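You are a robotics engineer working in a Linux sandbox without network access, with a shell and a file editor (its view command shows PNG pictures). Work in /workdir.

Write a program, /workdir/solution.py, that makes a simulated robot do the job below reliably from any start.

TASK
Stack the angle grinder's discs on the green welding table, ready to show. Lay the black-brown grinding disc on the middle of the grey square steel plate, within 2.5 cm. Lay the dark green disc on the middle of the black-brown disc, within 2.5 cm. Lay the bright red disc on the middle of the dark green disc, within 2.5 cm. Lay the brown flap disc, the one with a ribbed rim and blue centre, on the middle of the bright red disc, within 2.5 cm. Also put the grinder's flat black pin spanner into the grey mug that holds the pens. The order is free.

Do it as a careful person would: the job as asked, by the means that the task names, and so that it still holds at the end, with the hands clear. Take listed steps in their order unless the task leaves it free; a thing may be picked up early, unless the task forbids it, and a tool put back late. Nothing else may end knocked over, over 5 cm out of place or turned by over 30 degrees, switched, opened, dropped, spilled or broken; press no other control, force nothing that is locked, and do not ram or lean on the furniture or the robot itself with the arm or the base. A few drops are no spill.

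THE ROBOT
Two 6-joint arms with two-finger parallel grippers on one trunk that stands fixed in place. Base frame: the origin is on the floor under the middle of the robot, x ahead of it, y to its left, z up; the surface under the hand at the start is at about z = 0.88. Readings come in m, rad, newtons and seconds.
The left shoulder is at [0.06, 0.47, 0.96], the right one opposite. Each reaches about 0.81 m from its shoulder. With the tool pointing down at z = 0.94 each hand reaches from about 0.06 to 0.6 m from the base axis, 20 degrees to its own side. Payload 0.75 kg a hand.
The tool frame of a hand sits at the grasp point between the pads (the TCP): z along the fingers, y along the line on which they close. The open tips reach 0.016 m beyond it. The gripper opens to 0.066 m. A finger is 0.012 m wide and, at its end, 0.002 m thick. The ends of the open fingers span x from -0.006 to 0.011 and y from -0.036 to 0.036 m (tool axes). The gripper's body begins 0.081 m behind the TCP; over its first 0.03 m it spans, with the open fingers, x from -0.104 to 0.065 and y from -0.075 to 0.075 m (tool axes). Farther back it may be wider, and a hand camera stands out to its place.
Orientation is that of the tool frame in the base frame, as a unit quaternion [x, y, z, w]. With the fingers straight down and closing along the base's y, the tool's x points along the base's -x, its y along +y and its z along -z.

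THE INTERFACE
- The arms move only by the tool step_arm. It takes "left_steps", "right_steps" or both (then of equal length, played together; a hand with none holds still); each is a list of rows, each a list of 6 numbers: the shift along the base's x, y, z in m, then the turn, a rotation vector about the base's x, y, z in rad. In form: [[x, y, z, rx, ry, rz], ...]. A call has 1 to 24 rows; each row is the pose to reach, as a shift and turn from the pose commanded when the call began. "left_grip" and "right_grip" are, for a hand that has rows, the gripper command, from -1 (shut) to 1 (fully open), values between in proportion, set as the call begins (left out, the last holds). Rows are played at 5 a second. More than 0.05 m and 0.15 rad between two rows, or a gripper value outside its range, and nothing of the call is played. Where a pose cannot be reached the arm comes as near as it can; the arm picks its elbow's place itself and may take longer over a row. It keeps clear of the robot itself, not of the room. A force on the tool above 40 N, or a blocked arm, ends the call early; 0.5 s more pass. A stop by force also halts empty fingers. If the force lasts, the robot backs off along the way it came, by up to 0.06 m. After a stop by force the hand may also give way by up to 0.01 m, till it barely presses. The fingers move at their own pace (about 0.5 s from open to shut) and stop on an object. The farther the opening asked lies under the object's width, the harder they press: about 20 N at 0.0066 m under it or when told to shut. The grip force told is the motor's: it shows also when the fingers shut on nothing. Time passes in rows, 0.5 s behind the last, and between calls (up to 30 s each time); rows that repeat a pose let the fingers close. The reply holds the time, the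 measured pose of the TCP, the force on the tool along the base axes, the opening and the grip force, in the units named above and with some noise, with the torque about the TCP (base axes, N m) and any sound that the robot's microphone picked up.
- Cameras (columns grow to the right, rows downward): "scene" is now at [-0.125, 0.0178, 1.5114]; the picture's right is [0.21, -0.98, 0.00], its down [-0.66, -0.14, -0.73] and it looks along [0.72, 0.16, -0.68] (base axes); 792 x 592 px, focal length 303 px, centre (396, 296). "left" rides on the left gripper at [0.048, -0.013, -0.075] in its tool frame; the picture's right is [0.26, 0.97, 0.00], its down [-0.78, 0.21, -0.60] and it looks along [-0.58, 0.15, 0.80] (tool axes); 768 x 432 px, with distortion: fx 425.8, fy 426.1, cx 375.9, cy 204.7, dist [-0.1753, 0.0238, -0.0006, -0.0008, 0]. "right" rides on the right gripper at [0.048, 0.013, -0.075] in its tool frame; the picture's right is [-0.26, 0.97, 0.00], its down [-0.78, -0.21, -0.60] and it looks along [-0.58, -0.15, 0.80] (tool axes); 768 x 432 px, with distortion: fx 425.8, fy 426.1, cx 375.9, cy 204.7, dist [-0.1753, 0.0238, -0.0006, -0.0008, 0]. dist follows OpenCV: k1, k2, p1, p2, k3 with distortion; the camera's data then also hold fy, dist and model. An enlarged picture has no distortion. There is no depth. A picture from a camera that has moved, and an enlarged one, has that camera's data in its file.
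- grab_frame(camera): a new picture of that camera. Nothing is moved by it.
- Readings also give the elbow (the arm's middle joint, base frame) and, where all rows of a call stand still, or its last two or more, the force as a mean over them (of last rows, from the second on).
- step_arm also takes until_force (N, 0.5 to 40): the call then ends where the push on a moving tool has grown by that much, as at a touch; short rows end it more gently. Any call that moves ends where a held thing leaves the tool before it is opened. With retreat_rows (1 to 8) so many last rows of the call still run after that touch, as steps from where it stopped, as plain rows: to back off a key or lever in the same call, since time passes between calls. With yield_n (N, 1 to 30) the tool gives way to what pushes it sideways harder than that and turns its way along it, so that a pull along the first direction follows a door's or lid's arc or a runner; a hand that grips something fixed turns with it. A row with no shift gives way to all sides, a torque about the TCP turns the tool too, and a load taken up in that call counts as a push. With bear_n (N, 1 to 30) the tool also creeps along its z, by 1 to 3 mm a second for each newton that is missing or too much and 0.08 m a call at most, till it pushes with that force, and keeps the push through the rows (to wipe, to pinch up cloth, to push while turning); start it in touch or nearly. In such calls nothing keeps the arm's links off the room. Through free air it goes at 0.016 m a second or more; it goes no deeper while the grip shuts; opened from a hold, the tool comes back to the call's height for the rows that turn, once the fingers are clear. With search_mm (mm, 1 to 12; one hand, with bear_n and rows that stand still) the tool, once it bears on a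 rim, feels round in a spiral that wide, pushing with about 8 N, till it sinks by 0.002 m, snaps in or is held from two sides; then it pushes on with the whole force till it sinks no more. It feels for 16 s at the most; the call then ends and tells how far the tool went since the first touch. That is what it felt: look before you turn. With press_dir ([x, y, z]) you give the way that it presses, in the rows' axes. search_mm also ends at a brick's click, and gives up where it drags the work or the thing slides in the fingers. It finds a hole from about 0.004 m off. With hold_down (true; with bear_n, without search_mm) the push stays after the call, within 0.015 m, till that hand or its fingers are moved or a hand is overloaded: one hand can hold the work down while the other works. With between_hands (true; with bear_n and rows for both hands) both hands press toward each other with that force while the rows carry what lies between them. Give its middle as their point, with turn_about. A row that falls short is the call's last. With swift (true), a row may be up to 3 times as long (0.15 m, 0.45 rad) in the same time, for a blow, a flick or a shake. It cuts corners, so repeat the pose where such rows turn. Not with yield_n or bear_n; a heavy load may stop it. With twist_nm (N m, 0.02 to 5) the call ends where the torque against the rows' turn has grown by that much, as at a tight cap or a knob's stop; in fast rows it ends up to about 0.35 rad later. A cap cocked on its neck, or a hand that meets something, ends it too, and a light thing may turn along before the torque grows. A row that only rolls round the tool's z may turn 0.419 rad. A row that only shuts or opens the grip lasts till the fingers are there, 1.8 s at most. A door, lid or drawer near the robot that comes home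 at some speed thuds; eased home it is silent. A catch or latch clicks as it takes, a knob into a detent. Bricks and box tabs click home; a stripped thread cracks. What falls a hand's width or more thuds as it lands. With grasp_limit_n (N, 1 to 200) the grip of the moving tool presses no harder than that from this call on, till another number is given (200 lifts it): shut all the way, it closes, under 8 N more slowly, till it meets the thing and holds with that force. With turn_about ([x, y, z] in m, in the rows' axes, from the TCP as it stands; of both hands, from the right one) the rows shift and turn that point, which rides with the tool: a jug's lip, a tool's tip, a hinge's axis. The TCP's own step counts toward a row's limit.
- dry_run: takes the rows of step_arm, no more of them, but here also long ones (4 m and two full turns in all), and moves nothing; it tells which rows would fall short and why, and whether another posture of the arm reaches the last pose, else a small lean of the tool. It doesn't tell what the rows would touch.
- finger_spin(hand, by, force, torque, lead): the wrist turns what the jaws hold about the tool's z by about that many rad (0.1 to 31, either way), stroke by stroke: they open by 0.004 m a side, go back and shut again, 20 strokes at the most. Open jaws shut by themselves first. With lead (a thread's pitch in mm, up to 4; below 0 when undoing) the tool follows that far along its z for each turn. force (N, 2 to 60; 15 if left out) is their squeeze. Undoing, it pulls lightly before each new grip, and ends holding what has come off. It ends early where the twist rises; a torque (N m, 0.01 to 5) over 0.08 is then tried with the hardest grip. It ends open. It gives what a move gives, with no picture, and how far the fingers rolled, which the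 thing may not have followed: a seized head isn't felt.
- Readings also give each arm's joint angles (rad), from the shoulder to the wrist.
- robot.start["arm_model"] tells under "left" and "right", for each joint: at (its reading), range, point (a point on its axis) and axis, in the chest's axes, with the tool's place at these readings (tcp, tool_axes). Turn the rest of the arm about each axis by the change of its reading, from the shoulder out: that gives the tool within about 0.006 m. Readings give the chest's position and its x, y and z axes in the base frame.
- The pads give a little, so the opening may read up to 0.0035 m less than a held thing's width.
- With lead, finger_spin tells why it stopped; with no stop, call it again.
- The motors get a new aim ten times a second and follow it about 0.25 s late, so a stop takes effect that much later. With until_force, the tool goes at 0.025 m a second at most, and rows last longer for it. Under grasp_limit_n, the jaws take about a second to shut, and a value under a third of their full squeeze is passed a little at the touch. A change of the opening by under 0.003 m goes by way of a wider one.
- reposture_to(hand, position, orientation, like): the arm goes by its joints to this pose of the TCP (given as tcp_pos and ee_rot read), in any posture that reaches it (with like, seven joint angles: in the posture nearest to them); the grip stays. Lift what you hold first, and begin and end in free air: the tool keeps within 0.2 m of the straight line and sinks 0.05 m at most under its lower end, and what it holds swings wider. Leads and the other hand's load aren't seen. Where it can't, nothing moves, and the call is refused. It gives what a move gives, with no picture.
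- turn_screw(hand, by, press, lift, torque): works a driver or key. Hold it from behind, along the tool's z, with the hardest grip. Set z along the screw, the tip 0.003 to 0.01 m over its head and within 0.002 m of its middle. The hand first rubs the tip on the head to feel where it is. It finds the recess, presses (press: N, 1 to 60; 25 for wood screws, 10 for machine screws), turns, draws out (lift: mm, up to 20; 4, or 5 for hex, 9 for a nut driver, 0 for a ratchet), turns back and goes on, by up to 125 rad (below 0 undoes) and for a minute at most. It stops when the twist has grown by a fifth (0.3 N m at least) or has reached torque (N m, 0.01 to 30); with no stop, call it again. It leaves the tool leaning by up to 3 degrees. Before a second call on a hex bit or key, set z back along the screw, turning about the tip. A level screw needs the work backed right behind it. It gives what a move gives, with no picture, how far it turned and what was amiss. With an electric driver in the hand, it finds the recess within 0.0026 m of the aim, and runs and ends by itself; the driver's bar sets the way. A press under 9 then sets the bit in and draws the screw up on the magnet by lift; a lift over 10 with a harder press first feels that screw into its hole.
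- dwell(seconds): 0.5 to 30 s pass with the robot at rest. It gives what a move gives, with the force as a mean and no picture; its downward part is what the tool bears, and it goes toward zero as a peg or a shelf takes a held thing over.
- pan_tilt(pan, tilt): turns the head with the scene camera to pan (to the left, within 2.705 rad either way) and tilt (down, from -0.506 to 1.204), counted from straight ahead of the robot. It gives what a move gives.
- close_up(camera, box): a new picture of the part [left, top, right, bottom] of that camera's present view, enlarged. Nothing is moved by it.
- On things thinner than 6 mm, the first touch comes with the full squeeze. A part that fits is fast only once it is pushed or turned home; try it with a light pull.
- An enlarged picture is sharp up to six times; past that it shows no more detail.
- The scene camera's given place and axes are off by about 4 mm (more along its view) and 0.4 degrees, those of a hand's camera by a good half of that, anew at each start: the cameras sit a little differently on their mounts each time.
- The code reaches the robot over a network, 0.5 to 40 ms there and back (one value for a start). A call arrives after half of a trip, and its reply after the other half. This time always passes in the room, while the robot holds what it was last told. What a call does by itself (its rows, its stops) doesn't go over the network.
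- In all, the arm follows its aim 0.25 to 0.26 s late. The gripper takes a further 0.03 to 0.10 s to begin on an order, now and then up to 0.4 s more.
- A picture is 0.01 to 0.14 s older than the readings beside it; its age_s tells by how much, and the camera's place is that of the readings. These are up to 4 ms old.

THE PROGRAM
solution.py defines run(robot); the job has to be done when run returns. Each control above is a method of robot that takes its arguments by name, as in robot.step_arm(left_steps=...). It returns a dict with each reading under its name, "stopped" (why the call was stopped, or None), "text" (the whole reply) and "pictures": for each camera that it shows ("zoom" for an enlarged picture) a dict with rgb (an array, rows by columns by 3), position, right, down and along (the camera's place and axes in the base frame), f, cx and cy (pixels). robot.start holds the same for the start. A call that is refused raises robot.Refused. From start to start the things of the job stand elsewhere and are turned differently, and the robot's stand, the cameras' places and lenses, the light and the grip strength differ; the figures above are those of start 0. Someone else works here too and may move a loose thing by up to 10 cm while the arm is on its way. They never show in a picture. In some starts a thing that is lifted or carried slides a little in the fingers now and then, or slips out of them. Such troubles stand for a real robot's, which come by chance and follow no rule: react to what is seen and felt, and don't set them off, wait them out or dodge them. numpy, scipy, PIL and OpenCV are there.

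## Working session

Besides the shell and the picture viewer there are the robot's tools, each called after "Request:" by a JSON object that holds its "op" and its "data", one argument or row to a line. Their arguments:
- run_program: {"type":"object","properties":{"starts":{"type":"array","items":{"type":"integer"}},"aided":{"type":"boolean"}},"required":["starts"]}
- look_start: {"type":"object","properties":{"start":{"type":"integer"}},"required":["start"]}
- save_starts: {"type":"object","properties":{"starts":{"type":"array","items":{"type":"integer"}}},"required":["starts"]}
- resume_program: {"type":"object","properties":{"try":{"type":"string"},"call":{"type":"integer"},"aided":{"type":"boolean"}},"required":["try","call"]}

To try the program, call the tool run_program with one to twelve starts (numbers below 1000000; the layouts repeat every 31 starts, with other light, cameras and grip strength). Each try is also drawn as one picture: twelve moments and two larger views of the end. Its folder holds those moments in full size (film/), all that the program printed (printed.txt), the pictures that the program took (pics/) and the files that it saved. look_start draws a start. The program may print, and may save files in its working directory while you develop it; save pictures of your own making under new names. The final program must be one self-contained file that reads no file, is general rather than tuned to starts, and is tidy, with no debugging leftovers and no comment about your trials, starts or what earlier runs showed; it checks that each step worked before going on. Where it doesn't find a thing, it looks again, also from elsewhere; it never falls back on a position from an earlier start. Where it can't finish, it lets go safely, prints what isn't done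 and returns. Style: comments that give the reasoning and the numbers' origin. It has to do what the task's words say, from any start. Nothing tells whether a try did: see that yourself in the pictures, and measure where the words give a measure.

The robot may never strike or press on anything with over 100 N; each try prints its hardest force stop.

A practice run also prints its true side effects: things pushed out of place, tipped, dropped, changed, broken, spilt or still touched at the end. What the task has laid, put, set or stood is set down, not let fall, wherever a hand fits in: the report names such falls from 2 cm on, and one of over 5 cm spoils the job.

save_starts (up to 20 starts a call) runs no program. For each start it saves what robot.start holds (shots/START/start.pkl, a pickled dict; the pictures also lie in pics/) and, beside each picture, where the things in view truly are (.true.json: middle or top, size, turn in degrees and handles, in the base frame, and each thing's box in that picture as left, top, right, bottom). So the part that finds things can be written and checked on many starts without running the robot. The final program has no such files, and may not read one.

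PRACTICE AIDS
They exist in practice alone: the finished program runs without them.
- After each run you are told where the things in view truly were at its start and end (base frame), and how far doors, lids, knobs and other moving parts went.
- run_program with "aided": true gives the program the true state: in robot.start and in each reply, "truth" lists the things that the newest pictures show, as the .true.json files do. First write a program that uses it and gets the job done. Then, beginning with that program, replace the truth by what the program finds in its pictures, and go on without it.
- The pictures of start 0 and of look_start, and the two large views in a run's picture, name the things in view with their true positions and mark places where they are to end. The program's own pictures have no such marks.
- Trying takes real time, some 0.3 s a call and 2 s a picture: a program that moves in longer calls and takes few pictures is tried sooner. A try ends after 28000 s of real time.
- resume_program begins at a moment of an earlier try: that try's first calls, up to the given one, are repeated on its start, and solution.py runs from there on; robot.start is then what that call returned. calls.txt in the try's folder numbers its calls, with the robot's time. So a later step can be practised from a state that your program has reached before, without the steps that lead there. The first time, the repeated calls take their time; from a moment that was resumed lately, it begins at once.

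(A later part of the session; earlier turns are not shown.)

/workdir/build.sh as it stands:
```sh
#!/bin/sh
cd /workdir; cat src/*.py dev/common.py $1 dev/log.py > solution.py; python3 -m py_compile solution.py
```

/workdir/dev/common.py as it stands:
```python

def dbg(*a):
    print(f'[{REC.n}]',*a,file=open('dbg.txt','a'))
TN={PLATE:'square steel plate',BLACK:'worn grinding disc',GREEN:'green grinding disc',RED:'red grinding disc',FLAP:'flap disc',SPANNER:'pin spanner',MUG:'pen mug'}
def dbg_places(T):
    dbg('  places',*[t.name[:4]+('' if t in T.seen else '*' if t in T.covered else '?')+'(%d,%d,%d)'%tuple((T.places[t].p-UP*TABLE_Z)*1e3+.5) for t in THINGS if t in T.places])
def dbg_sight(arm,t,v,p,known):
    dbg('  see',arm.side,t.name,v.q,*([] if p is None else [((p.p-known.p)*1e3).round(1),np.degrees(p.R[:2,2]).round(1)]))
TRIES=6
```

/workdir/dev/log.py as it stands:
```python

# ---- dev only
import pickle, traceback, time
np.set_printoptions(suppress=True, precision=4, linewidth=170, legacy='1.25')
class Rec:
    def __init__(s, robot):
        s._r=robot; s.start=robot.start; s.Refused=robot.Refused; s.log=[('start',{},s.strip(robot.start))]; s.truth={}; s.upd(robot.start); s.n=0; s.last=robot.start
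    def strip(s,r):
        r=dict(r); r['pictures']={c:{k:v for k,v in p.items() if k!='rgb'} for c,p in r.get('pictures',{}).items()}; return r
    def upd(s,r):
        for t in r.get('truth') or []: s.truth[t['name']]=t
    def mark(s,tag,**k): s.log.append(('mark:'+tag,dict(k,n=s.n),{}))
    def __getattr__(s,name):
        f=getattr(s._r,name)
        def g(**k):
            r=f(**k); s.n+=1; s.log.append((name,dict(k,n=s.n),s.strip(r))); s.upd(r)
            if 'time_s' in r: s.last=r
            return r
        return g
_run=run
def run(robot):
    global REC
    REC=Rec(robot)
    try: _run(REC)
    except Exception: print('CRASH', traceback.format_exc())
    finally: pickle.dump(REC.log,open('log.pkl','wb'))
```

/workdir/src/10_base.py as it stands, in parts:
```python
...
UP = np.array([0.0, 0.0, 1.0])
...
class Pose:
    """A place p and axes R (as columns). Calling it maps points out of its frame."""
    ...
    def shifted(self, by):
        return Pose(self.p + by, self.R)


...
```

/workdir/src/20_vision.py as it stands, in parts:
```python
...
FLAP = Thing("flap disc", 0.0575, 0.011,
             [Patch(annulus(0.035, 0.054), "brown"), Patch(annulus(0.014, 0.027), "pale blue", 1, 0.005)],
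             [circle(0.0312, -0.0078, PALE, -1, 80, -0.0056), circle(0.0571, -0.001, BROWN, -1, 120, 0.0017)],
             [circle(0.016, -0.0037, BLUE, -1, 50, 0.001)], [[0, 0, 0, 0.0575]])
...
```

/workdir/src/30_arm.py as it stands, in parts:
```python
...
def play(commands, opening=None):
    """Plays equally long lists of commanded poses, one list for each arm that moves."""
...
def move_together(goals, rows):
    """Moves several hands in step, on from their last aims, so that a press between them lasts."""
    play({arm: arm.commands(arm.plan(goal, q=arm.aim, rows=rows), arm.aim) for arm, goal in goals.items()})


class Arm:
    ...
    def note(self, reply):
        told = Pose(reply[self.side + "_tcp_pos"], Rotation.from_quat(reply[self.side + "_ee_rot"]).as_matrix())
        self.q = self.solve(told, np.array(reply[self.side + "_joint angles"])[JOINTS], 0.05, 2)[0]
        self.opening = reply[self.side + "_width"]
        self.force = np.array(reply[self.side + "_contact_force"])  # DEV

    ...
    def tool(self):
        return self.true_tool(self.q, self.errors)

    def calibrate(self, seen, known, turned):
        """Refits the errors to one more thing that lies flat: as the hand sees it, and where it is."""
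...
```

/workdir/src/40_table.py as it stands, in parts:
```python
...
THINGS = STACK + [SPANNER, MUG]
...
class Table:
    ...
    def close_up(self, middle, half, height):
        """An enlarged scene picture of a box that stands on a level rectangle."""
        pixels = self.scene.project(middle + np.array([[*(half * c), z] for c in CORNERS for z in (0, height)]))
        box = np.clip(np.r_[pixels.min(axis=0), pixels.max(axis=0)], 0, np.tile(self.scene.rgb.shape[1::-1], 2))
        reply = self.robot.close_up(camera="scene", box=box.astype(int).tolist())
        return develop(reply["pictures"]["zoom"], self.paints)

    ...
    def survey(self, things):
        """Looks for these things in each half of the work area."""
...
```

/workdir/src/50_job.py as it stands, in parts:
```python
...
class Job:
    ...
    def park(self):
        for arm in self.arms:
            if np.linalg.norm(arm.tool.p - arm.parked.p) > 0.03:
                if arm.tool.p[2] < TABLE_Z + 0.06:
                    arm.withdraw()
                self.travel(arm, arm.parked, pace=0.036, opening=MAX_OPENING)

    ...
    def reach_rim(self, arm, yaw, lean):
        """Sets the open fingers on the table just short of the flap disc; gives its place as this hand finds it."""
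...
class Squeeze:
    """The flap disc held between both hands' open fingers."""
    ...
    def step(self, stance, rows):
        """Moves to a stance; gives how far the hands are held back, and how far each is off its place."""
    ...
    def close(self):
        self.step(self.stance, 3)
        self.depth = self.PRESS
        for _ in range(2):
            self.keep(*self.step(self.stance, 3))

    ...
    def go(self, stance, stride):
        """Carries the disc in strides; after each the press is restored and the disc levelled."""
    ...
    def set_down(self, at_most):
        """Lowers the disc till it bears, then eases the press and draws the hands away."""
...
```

View /workdir/pics/a1.png

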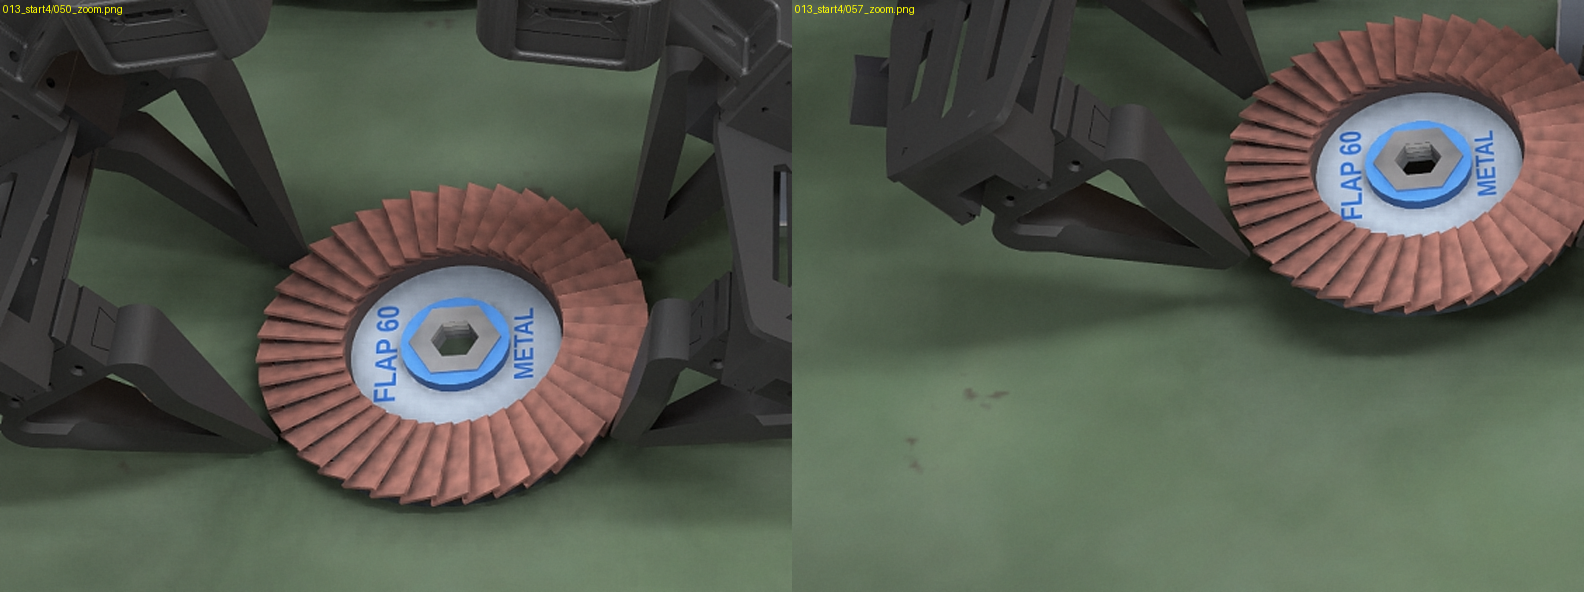

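```bash
cd /workdir && cat > dev/exp_flap2.py <<'EOF'
CONF=[(.0045,0,.066,.066,0),(.008,0,.066,.066,0),(.006,.004,.066,.066,0),(.006,0,.016,.016,0),(.006,0,.066,.002,0),(.006,0,.066,.066,.002),(.006,0,.04,.04,0)]*2
def run(robot):
    job=Job(robot); job.park(); job.table.survey(THINGS)
    for arm in job.arms: job.calibrate(arm); job.park()
    L,R=job.arms; T=job.table; home=T.places[FLAP].p.copy(); off=home-robot.truth['flap disc']['centre']
    def zoom():
        T.close_up(T.places[FLAP].p,np.array([.08,.1]),.05); t=robot.truth['flap disc']
        return f"(tilt {t['tilt']} z {t['foot_top_z'][0]})"
    for press,side,wl,wr,up in CONF:
        dbg('---',press,side,wl,wr,up); out=[]; Fm=0
        Squeeze.PRESS=press
        try:
            first=np.r_[T.places[FLAP].p,-np.pi/2,.61,.61]
            found = {arm: job.reach_rim(arm, first[3] + np.pi * i, first[4 + i]) for i, arm in enumerate(job.arms)}
            first[:3] = np.mean(list(found.values()), axis=0)
            hold = Squeeze(job, {arm: centre - first[:3]+UP*up for arm, centre in found.items()}, first)
            hold.close()
            if min(wl,wr)<.06:
                b=lambda w:np.sqrt(FLAP.radius**2-w*w/4); W={L:.066,R:.066}
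                for s in np.linspace(0,1,5)[1:]:
                    k={}
                    for a,w in((L,wl),(R,wr)):
                        bb=b(.066)+s*(b(w)-b(.066)); w=2*np.sqrt(FLAP.radius**2-bb*bb)
                        hold.offsets[a]=hold.offsets[a]+np.array([0,1 if a is L else -1,0])*(b(w)-b(W[a])); W[a]=w
                        k[a.side+'_steps']=[[0]*6]*2; k[a.side+'_grip']=float(2*w/.066-1)
                    r=robot.step_arm(**k); L.note(r); R.note(r)
                    p,_=hold.step(first,2); hold.depth+=.7*(press-p)
                for a in (L,R): hold.offsets[a]=hold.offsets[a]-np.array([0,1 if a is L else -1,0])*(hold.depth-press)
                hold.depth=press
            if side:
                hold.bias[L][0]+=side; hold.bias[R][0]-=side; hold.step(first,2)
            hold.go(first+[0,0,.013,0,0,0],.015); out.append(zoom())
            h=np.r_[home[:2],first[2:]]
            for d in ([.04,0],[0,0],[0,.04],[0,0],[.035,.035],[-.01,.03],[.025,0],[0,0]):
                hold.go(h+[*d,.013,0,0,0],.05); out.append('%.0f'%((hold.depth-press)*1e3)); Fm=max(Fm,*[np.linalg.norm(a.force) for a in (L,R)])
            out.append(zoom())
            hold.go(h+[0,0,.003,0,0,0],.015); out.append('OK')
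            hold.set_down(.003)
        except Trouble as e:
            out.append(str(e)[:90])
            move_together({a:a.tool.shifted([0,.03*np.sign(a.shoulder[1]),.03]) for a in (L,R)},4)
        print(press,side,wl,wr,up,'|',*out,'F %.0f'%Fm)
        zoom(); T.places[FLAP]=Pose(np.r_[(robot.truth['flap disc']['centre']+off)[:2],.891])
EOF
./build.sh dev/exp_flap2.py
```

```text
(no output)
```

Request:
{"op": "run_program", "data": {
  "starts": [0,4],
  "aided": true
}}

```text
start 0: the program ran to its end; ended at 599 s after 492 calls; force stops 0; side effects: none; picture: runs/014_start0/film.png
truly, at the start (base frame, m): worn grinding disc middle [0.375, 0.391, 0.882], turned 13.0 degrees; square steel plate middle [0.444, -0.003, 0.883], turned -90.0 degrees; green grinding disc middle [0.32, -0.05, 0.882], turned -90.0 degrees; red grinding disc middle [0.369, -0.281, 0.883], turned -18.0 degrees; flap disc middle [0.311, 0.108, 0.885], turned 80.0 degrees; pin spanner middle [0.381, -0.13, 0.881], turned -90.0 degrees; pen mug middle [0.565, -0.243, 0.931], turned -90.0 degrees; blue paint pen middle [0.544, -0.205, 0.955], turned -85.0 degrees; green paint pen middle [0.557, -0.209, 0.95], turned -85.0 degrees; yellow paint pen middle [0.569, -0.243, 0.95], turned -85.0 degrees; gun hose middle [0.631, 0.084, 0.928]; earth lead middle [0.607, 0.123, 0.892]
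truly, at the end (base frame, m): worn grinding disc middle [0.375, 0.391, 0.882], turned 13.0 degrees; square steel plate middle [0.444, -0.003, 0.883], turned -90.0 degrees; green grinding disc middle [0.32, -0.05, 0.882], turned -90.0 degrees; red grinding disc middle [0.369, -0.281, 0.883], turned -18.0 degrees; flap disc middle [0.315, 0.109, 0.885], turned 121.0 degrees; pin spanner middle [0.381, -0.13, 0.881], turned -90.0 degrees; pen mug middle [0.565, -0.243, 0.931], turned -90.0 degrees; earth lead middle [0.607, 0.123, 0.892]; blue paint pen middle [0.544, -0.205, 0.955], turned -85.0 degrees; gun hose middle [0.631, 0.084, 0.928]; welder cord middle [0.622, 0.302, 0.905]; gun trigger middle [0.637, 0.173, 0.898], slid to -0.0 (shut 0.0, open 0.005); green paint pen middle [0.557, -0.209, 0.95], turned -85.0 degrees; welding gun middle [0.639, 0.165, 0.898], turned -114.0 degrees; yellow paint pen middle [0.569, -0.243, 0.95], turned -85.0 degrees; earth clamp lever middle [0.686, 0.074, 0.896], turned to -0.0 degrees (shut 0.0, open 22.0)
truly, parts that move: gun trigger slides from 0 (shut) to 5 (open) mm: -0 at the start, -0 to -0 on the way, -0 at the end; earth clamp lever turns from 0 (shut) to 22 (open) degrees: -0 at the start, -0 to -0 on the way, -0 at the end; wire speed dial turns from 0 (shut) to 270 (open) degrees: 135 at the start, 135 to 135 on the way, 135 at the end
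0.0045 0 0.066 0.066 0 | the flap disc is not between the hands F 0
0.008 0 0.066 0.066 0 | (tilt 4 z 0.881) 0 0 0 0 1 0 0 0 (tilt 2 z 0.89) OK F 37
0.006 0.004 0.066 0.066 0 | the flap disc is not between the hands F 0
0.006 0 0.016 0.016 0 | the flap disc is not between the hands F 0
0.006 0 0.066 0.002 0 | (tilt 5 z 0.88) 0 -0 -0 -0 the flap disc is not between the hands F 32
0.006 0 0.066 0.066 0.002 | (tilt 4 z 0.882) 1 1 1 0 1 0 0 0 (tilt 1 z 0.892) OK F 34
0.006 0 0.04 0.04 0 | the flap disc is not between the hands F 0
0.0045 0 0.066 0.066 0 | (tilt 3 z 0.883) 0 0 0 0 0 0 0 0 (tilt 4 z 0.886) OK F 31
0.008 0 0.066 0.066 0 | (tilt 2 z 0.882) 0 0 0 0 0 0 0 -0 (tilt 2 z 0.89) OK F 36
0.006 0.004 0.066 0.066 0 | (tilt 3 z 0.882) 1 1 1 1 1 1 1 1 (tilt 2 z 0.89) OK F 31
0.006 0 0.016 0.016 0 | the flap disc is not between the hands F 0
0.006 0 0.066 0.002 0 | (tilt 4 z 0.879) -0 -0 -0 the flap disc is not between the hands F 26
0.006 0 0.066 0.066 0.002 | (tilt 4 z 0.882) 0 0 0 0 0 0 0 0 (tilt 3 z 0.889) OK F 33
0.006 0 0.04 0.04 0 | the flap disc is not between the hands F 0

start 4: the program ran to its end; ended at 567 s after 465 calls; force stops 2, the hardest at 40 N; side effects: none; picture: runs/014_start4/film.png
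truly, at the start (base frame, m): worn grinding disc middle [0.324, 0.327, 0.882], turned -99.0 degrees; square steel plate middle [0.43, -0.007, 0.883], turned -90.0 degrees; green grinding disc middle [0.32, -0.05, 0.882], turned -90.0 degrees; red grinding disc middle [0.398, -0.383, 0.883], turned -17.0 degrees; flap disc middle [0.333, 0.13, 0.885], turned 6.0 degrees; pin spanner middle [0.381, -0.13, 0.881], turned -90.0 degrees; pen mug middle [0.565, -0.243, 0.931], turned -90.0 degrees; blue paint pen middle [0.544, -0.205, 0.955], turned -85.0 degrees; green paint pen middle [0.557, -0.209, 0.95], turned -85.0 degrees; yellow paint pen middle [0.569, -0.242, 0.95], turned -85.0 degrees; welder cord middle [0.622, 0.302, 0.905]
truly, at the end (base frame, m): worn grinding disc middle [0.324, 0.327, 0.882], turned -99.0 degrees; square steel plate middle [0.43, -0.007, 0.883], turned -90.0 degrees; green grinding disc middle [0.32, -0.05, 0.882], turned -90.0 degrees; red grinding disc middle [0.398, -0.383, 0.883], turned -17.0 degrees; flap disc middle [0.336, 0.131, 0.885], turned 75.0 degrees; pin spanner middle [0.381, -0.13, 0.881], turned -90.0 degrees; pen mug middle [0.565, -0.243, 0.931], turned -90.0 degrees; earth lead middle [0.606, 0.124, 0.892]; gun hose middle [0.631, 0.084, 0.928]; welder cord middle [0.622, 0.302, 0.905]; gun trigger middle [0.637, 0.173, 0.898], slid to -0.0 (shut 0.0, open 0.005); blue paint pen middle [0.544, -0.205, 0.955], turned -85.0 degrees; welding gun middle [0.639, 0.165, 0.898], turned -114.0 degrees; green paint pen middle [0.557, -0.209, 0.95], turned -85.0 degrees; earth clamp lever middle [0.686, 0.074, 0.896], turned to -0.0 degrees (shut 0.0, open 22.0); yellow paint pen middle [0.569, -0.242, 0.95], turned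 -85.0 degrees
truly, parts that move: gun trigger slides from 0 (shut) to 5 (open) mm: -0 at the start, -0 to -0 on the way, -0 at the end; earth clamp lever turns from 0 (shut) to 22 (open) degrees: -0 at the start, -0 to -0 on the way, -0 at the end; wire speed dial turns from 0 (shut) to 270 (open) degrees: 135 at the start, 135 to 135 on the way, 135 at the end
0.0045 0 0.066 0.066 0 | (tilt 3 z 0.883) 1 1 1 1 1 1 1 1 (tilt 3 z 0.888) OK F 37
0.008 0 0.066 0.066 0 | (tilt 1 z 0.884) 0 0 a move was stopped: stopped in row 6 (right hand): the force on the tool passed its limit  F 35
0.006 0.004 0.066 0.066 0 | the flap disc is not between the hands F 0
0.006 0 0.016 0.016 0 | the flap disc is not between the hands F 0
0.006 0 0.066 0.002 0 | the flap disc is not between the hands F 0
0.006 0 0.066 0.066 0.002 | (tilt 2 z 0.886) 1 1 1 1 1 1 1 1 (tilt 1 z 0.891) OK F 38
0.006 0 0.04 0.04 0 | the flap disc is not between the hands F 0
0.0045 0 0.066 0.066 0 | (tilt 2 z 0.884) 1 1 1 1 1 1 1 1 (tilt 1 z 0.89) OK F 37
0.008 0 0.066 0.066 0 | (tilt 1 z 0.885) 1 1 a move was stopped: stopped in row 6 (right hand): the force on the tool passed its limit  F 35
0.006 0.004 0.066 0.066 0 | (tilt 1 z 0.886) 1 1 1 1 1 1 1 1 (tilt 2 z 0.89) OK F 38
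0.006 0 0.016 0.016 0 | the flap disc is not between the hands F 0
0.006 0 0.066 0.002 0 | (tilt 3 z 0.88) 3 the flap disc is not between the hands F 25
0.006 0 0.066 0.066 0.002 | (tilt 3 z 0.883) 0 0 0 0 0 0 0 0 (tilt 2 z 0.89) OK F 39
0.006 0 0.04 0.04 0 | the flap disc is not between the hands F 0
```

```bash
cd /workdir && python3 - <<'EOF'
s=open('dev/exp_flap2.py').read()
s="CONF=[(.0045,0,0,0,.002),(.0045,0,.0645,0,.002),(.0045,0,.0645,0,0),(.003,0,.0645,0,.002),(.003,0,0,0,.002),(.003,0,.0635,0,.002),(.003,0,0,0,0)]*2\n"+s[s.index('def run'):]
i=s.index('            if min(wl,wr)<.06'); j=s.index('            hold.go(first+[0,0,.013')
s=s[:i]+'''            if wl: play({a:[a.command]*3 for a in (L,R)},wl); out.append((L.opening,R.opening,robot.last['left_gripper_force'],robot.last['right_gripper_force']))
'''+s[j:]
s=s.replace("out.append('%.0f'%((hold.depth-press)*1e3));","out.append('.');").replace("            out.append(zoom())\n","            out.append(zoom()); out.append((L.opening,R.opening))\n").replace("[.035,.035],[-.01,.03]","[.03,.02],[-.02,.02]").replace("[0,.04]","[-.02,.03]")
open('dev/exp_flap2.py','w').write(s)
EOF
./build.sh dev/exp_flap2.py
```

```text
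(no output)
```

Request:
{"op": "run_program", "data": {
  "starts": [0,4],
  "aided": true
}}

```text
start 0: the program ran to its end; ended at 483 s after 410 calls; force stops 0; side effects: none; picture: runs/015_start0/film.png
truly, at the start (base frame, m): worn grinding disc middle [0.375, 0.391, 0.882], turned 13.0 degrees; square steel plate middle [0.444, -0.003, 0.883], turned -90.0 degrees; green grinding disc middle [0.32, -0.05, 0.882], turned -90.0 degrees; red grinding disc middle [0.369, -0.281, 0.883], turned -18.0 degrees; flap disc middle [0.311, 0.108, 0.885], turned 80.0 degrees; pin spanner middle [0.381, -0.13, 0.881], turned -90.0 degrees; pen mug middle [0.565, -0.243, 0.931], turned -90.0 degrees; blue paint pen middle [0.544, -0.205, 0.955], turned -85.0 degrees; green paint pen middle [0.557, -0.209, 0.95], turned -85.0 degrees; yellow paint pen middle [0.569, -0.243, 0.95], turned -85.0 degrees; gun hose middle [0.631, 0.084, 0.928]; earth lead middle [0.607, 0.123, 0.892]
truly, at the end (base frame, m): worn grinding disc middle [0.375, 0.391, 0.882], turned 13.0 degrees; square steel plate middle [0.444, -0.003, 0.883], turned -90.0 degrees; green grinding disc middle [0.32, -0.05, 0.882], turned -90.0 degrees; red grinding disc middle [0.369, -0.281, 0.883], turned -18.0 degrees; flap disc middle [0.291, 0.126, 0.885], turned 89.0 degrees; pin spanner middle [0.381, -0.13, 0.881], turned -90.0 degrees; pen mug middle [0.565, -0.243, 0.931], turned -90.0 degrees; earth lead middle [0.607, 0.123, 0.892]; gun hose middle [0.631, 0.084, 0.928]; blue paint pen middle [0.544, -0.205, 0.955], turned -85.0 degrees; gun trigger middle [0.637, 0.173, 0.898], slid to -0.0 (shut 0.0, open 0.005); welder cord middle [0.622, 0.302, 0.905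]; green paint pen middle [0.557, -0.209, 0.95], turned -85.0 degrees; welding gun middle [0.639, 0.165, 0.898], turned -114.0 degrees; yellow paint pen middle [0.569, -0.243, 0.95], turned -85.0 degrees; earth clamp lever middle [0.686, 0.074, 0.896], turned to -0.0 degrees (shut 0.0, open 22.0)
truly, parts that move: gun trigger slides from 0 (shut) to 5 (open) mm: -0 at the start, -0 to -0 on the way, -0 at the end; earth clamp lever turns from 0 (shut) to 22 (open) degrees: -0 at the start, -0 to -0 on the way, -0 at the end; wire speed dial turns from 0 (shut) to 270 (open) degrees: 135 at the start, 135 to 135 on the way, 135 at the end
0.0045 0 0 0 0.002 | the flap disc is not between the hands F 0
0.0045 0 0.0645 0 0.002 | (0.0661, 0.0661, 0.0, 0.0) (tilt 0 z 0.88) the flap disc is not between the hands F 0
0.0045 0 0.0645 0 0 | (0.0661, 0.0661, 0.1, 0.0) (tilt 0 z 0.88) the flap disc is not between the hands F 0
0.003 0 0.0645 0 0.002 | (0.0661, 0.0661, 0.0, 0.1) (tilt 0 z 0.88) . the flap disc is not between the hands F 20
0.003 0 0 0 0.002 | (tilt 0 z 0.88) the flap disc is not between the hands F 0
0.003 0 0.0635 0 0.002 | (0.0661, 0.0661, 0.0, 0.1) (tilt 0 z 0.88) the flap disc is not between the hands F 0
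0.003 0 0 0 0 | (tilt 0 z 0.88) the flap disc is not between the hands F 0
0.0045 0 0 0 0.002 | (tilt 0 z 0.88) the flap disc is not between the hands F 0
0.0045 0 0.0645 0 0.002 | (0.0661, 0.0661, 0.0, 0.1) (tilt 0 z 0.88) the flap disc is not between the hands F 0
0.0045 0 0.0645 0 0 | (0.0661, 0.0661, 0.3, 0.1) (tilt 3 z 0.882) . . . . . . . . (tilt 1 z 0.889) (0.0661, 0.0661) OK F 29
0.003 0 0.0645 0 0.002 | (0.0661, 0.0661, 0.0, 0.0) (tilt 3 z 0.884) . . . . the flap disc is not between the hands F 25
0.003 0 0 0 0.002 | (tilt 2 z 0.886) . . the flap disc is not between the hands F 24
0.003 0 0.0635 0 0.002 | (0.0661, 0.0661, 0.0, 0.2) (tilt 2 z 0.886) . . . . . the flap disc is not between the hands F 24
0.003 0 0 0 0 | (tilt 1 z 0.885) . . . . . . . the flap disc is not between the hands F 26

start 4: the program ran to its end; ended at 624 s after 504 calls; force stops 0; side effects: none; picture: runs/015_start4/film.png
truly, at the start (base frame, m): worn grinding disc middle [0.324, 0.327, 0.882], turned -99.0 degrees; square steel plate middle [0.43, -0.007, 0.883], turned -90.0 degrees; green grinding disc middle [0.32, -0.05, 0.882], turned -90.0 degrees; red grinding disc middle [0.398, -0.383, 0.883], turned -17.0 degrees; flap disc middle [0.333, 0.13, 0.885], turned 6.0 degrees; pin spanner middle [0.381, -0.13, 0.881], turned -90.0 degrees; pen mug middle [0.565, -0.243, 0.931], turned -90.0 degrees; blue paint pen middle [0.544, -0.205, 0.955], turned -85.0 degrees; green paint pen middle [0.557, -0.209, 0.95], turned -85.0 degrees; yellow paint pen middle [0.569, -0.242, 0.95], turned -85.0 degrees; welder cord middle [0.622, 0.302, 0.905]
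truly, at the end (base frame, m): worn grinding disc middle [0.324, 0.327, 0.882], turned -99.0 degrees; square steel plate middle [0.43, -0.007, 0.883], turned -90.0 degrees; green grinding disc middle [0.32, -0.05, 0.882], turned -90.0 degrees; red grinding disc middle [0.398, -0.383, 0.883], turned -17.0 degrees; flap disc middle [0.333, 0.129, 0.885], turned 2.0 degrees; pin spanner middle [0.381, -0.13, 0.881], turned -90.0 degrees; pen mug middle [0.565, -0.243, 0.931], turned -90.0 degrees; earth lead middle [0.606, 0.124, 0.892]; gun hose middle [0.631, 0.084, 0.928]; welder cord middle [0.622, 0.302, 0.905]; gun trigger middle [0.637, 0.173, 0.898], slid to -0.0 (shut 0.0, open 0.005); blue paint pen middle [0.544, -0.205, 0.955], turned -85.0 degrees; welding gun middle [0.639, 0.165, 0.898], turned -114.0 degrees; green paint pen middle [0.557, -0.209, 0.95], turned -85.0 degrees; earth clamp lever middle [0.686, 0.074, 0.896], turned to -0.0 degrees (shut 0.0, open 22.0); yellow paint pen middle [0.569, -0.242, 0.95], turned -85.0 degrees
truly, parts that move: gun trigger slides from 0 (shut) to 5 (open) mm: -0 at the start, -0 to -0 on the way, -0 at the end; earth clamp lever turns from 0 (shut) to 22 (open) degrees: -0 at the start, -0 to -0 on the way, -0 at the end; wire speed dial turns from 0 (shut) to 270 (open) degrees: 135 at the start, 135 to 135 on the way, 135 at the end
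0.0045 0 0 0 0.002 | (tilt 2 z 0.885) . . . . . . . . (tilt 2 z 0.89) (0.066, 0.066) OK F 34
0.0045 0 0.0645 0 0.002 | (0.066, 0.066, 0.0, 0.1) (tilt 3 z 0.885) . . . . . . . . (tilt 1 z 0.891) (0.066, 0.066) OK F 35
0.0045 0 0.0645 0 0 | (0.066, 0.066, 0.0, 0.3) (tilt 3 z 0.882) . . . . . . . . (tilt 1 z 0.889) (0.066, 0.066) OK F 34
0.003 0 0.0645 0 0.002 | (0.066, 0.066, 0.0, 0.0) (tilt 0 z 0.88) . the flap disc is not between the hands F 26
0.003 0 0 0 0.002 | (tilt 1 z 0.887) . . . . . . . . (tilt 0 z 0.88) (0.066, 0.066) the flap disc is not between the hands F 31
0.003 0 0.0635 0 0.002 | (0.066, 0.066, 0.0, 0.0) (tilt 0 z 0.88) . the flap disc is not between the hands F 25
0.003 0 0 0 0 | (tilt 1 z 0.886) . . the flap disc is not between the hands F 29
0.0045 0 0 0 0.002 | (tilt 3 z 0.883) . . . . . . . . (tilt 1 z 0.891) (0.066, 0.066) OK F 36
0.0045 0 0.0645 0 0.002 | (0.066, 0.066, 0.1, 0.0) (tilt 4 z 0.883) . . . . . . . . (tilt 1 z 0.891) (0.066, 0.066) OK F 36
0.0045 0 0.0645 0 0 | (0.066, 0.066, 0.1, 0.0) (tilt 3 z 0.883) . . . . . . . . (tilt 1 z 0.889) (0.066, 0.066) OK F 34
0.003 0 0.0645 0 0.002 | (0.066, 0.066, 0.0, 0.0) (tilt 3 z 0.884) . . . . . . . . (tilt 1 z 0.89) (0.066, 0.066) OK F 32
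0.003 0 0 0 0.002 | (tilt 1 z 0.888) . . . . . . . . (tilt 0 z 0.891) (0.066, 0.066) OK F 32
0.003 0 0.0635 0 0.002 | (0.066, 0.066, 0.1, 0.1) (tilt 2 z 0.887) . . . . . . . . (tilt 1 z 0.891) (0.066, 0.066) OK F 33
0.003 0 0 0 0 | (tilt 3 z 0.884) . . . . . . . . (tilt 1 z 0.889) (0.066, 0.066) OK F 33
```

```bash
cd /workdir; ls; ls src dev tools runs; wc -l src/*; cat build.sh
```

```text
__pycache__
build.sh
dev
pics
runs
shots
solution.py
src
start0
tools
dev:
common.py
exp_cal.py
exp_disc.py
exp_flap.py
exp_flap2.py
exp_pinch.py
exp_span.py
exp_two.py
log.py

runs:
002_start0
003_start0
003_start2
004_start2
004_start4
004_start6
005_start0
006_start0
007_start4
008_start4
009_start6
010_start0
010_start16
011_start0
011_start16
012_start0
012_start16
013_start0
013_start4
014_start0
014_start4
015_start0
015_start4

src:
10_base.py
20_vision.py
30_arm.py
40_table.py
50_job.py

tools:
droopfit.py
ed.py
flapfit.py
geo.py
lib.py
mont.py
patch.py
show.py
sq.py
stiff.py
tau.py
  139 src/10_base.py
  284 src/20_vision.py
  297 src/30_arm.py
  126 src/40_table.py
  616 src/50_job.py
 1462 total
#!/bin/sh
cd /workdir; cat src/*.py dev/common.py $1 dev/log.py > solution.py; python3 -m py_compile solution.py
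```

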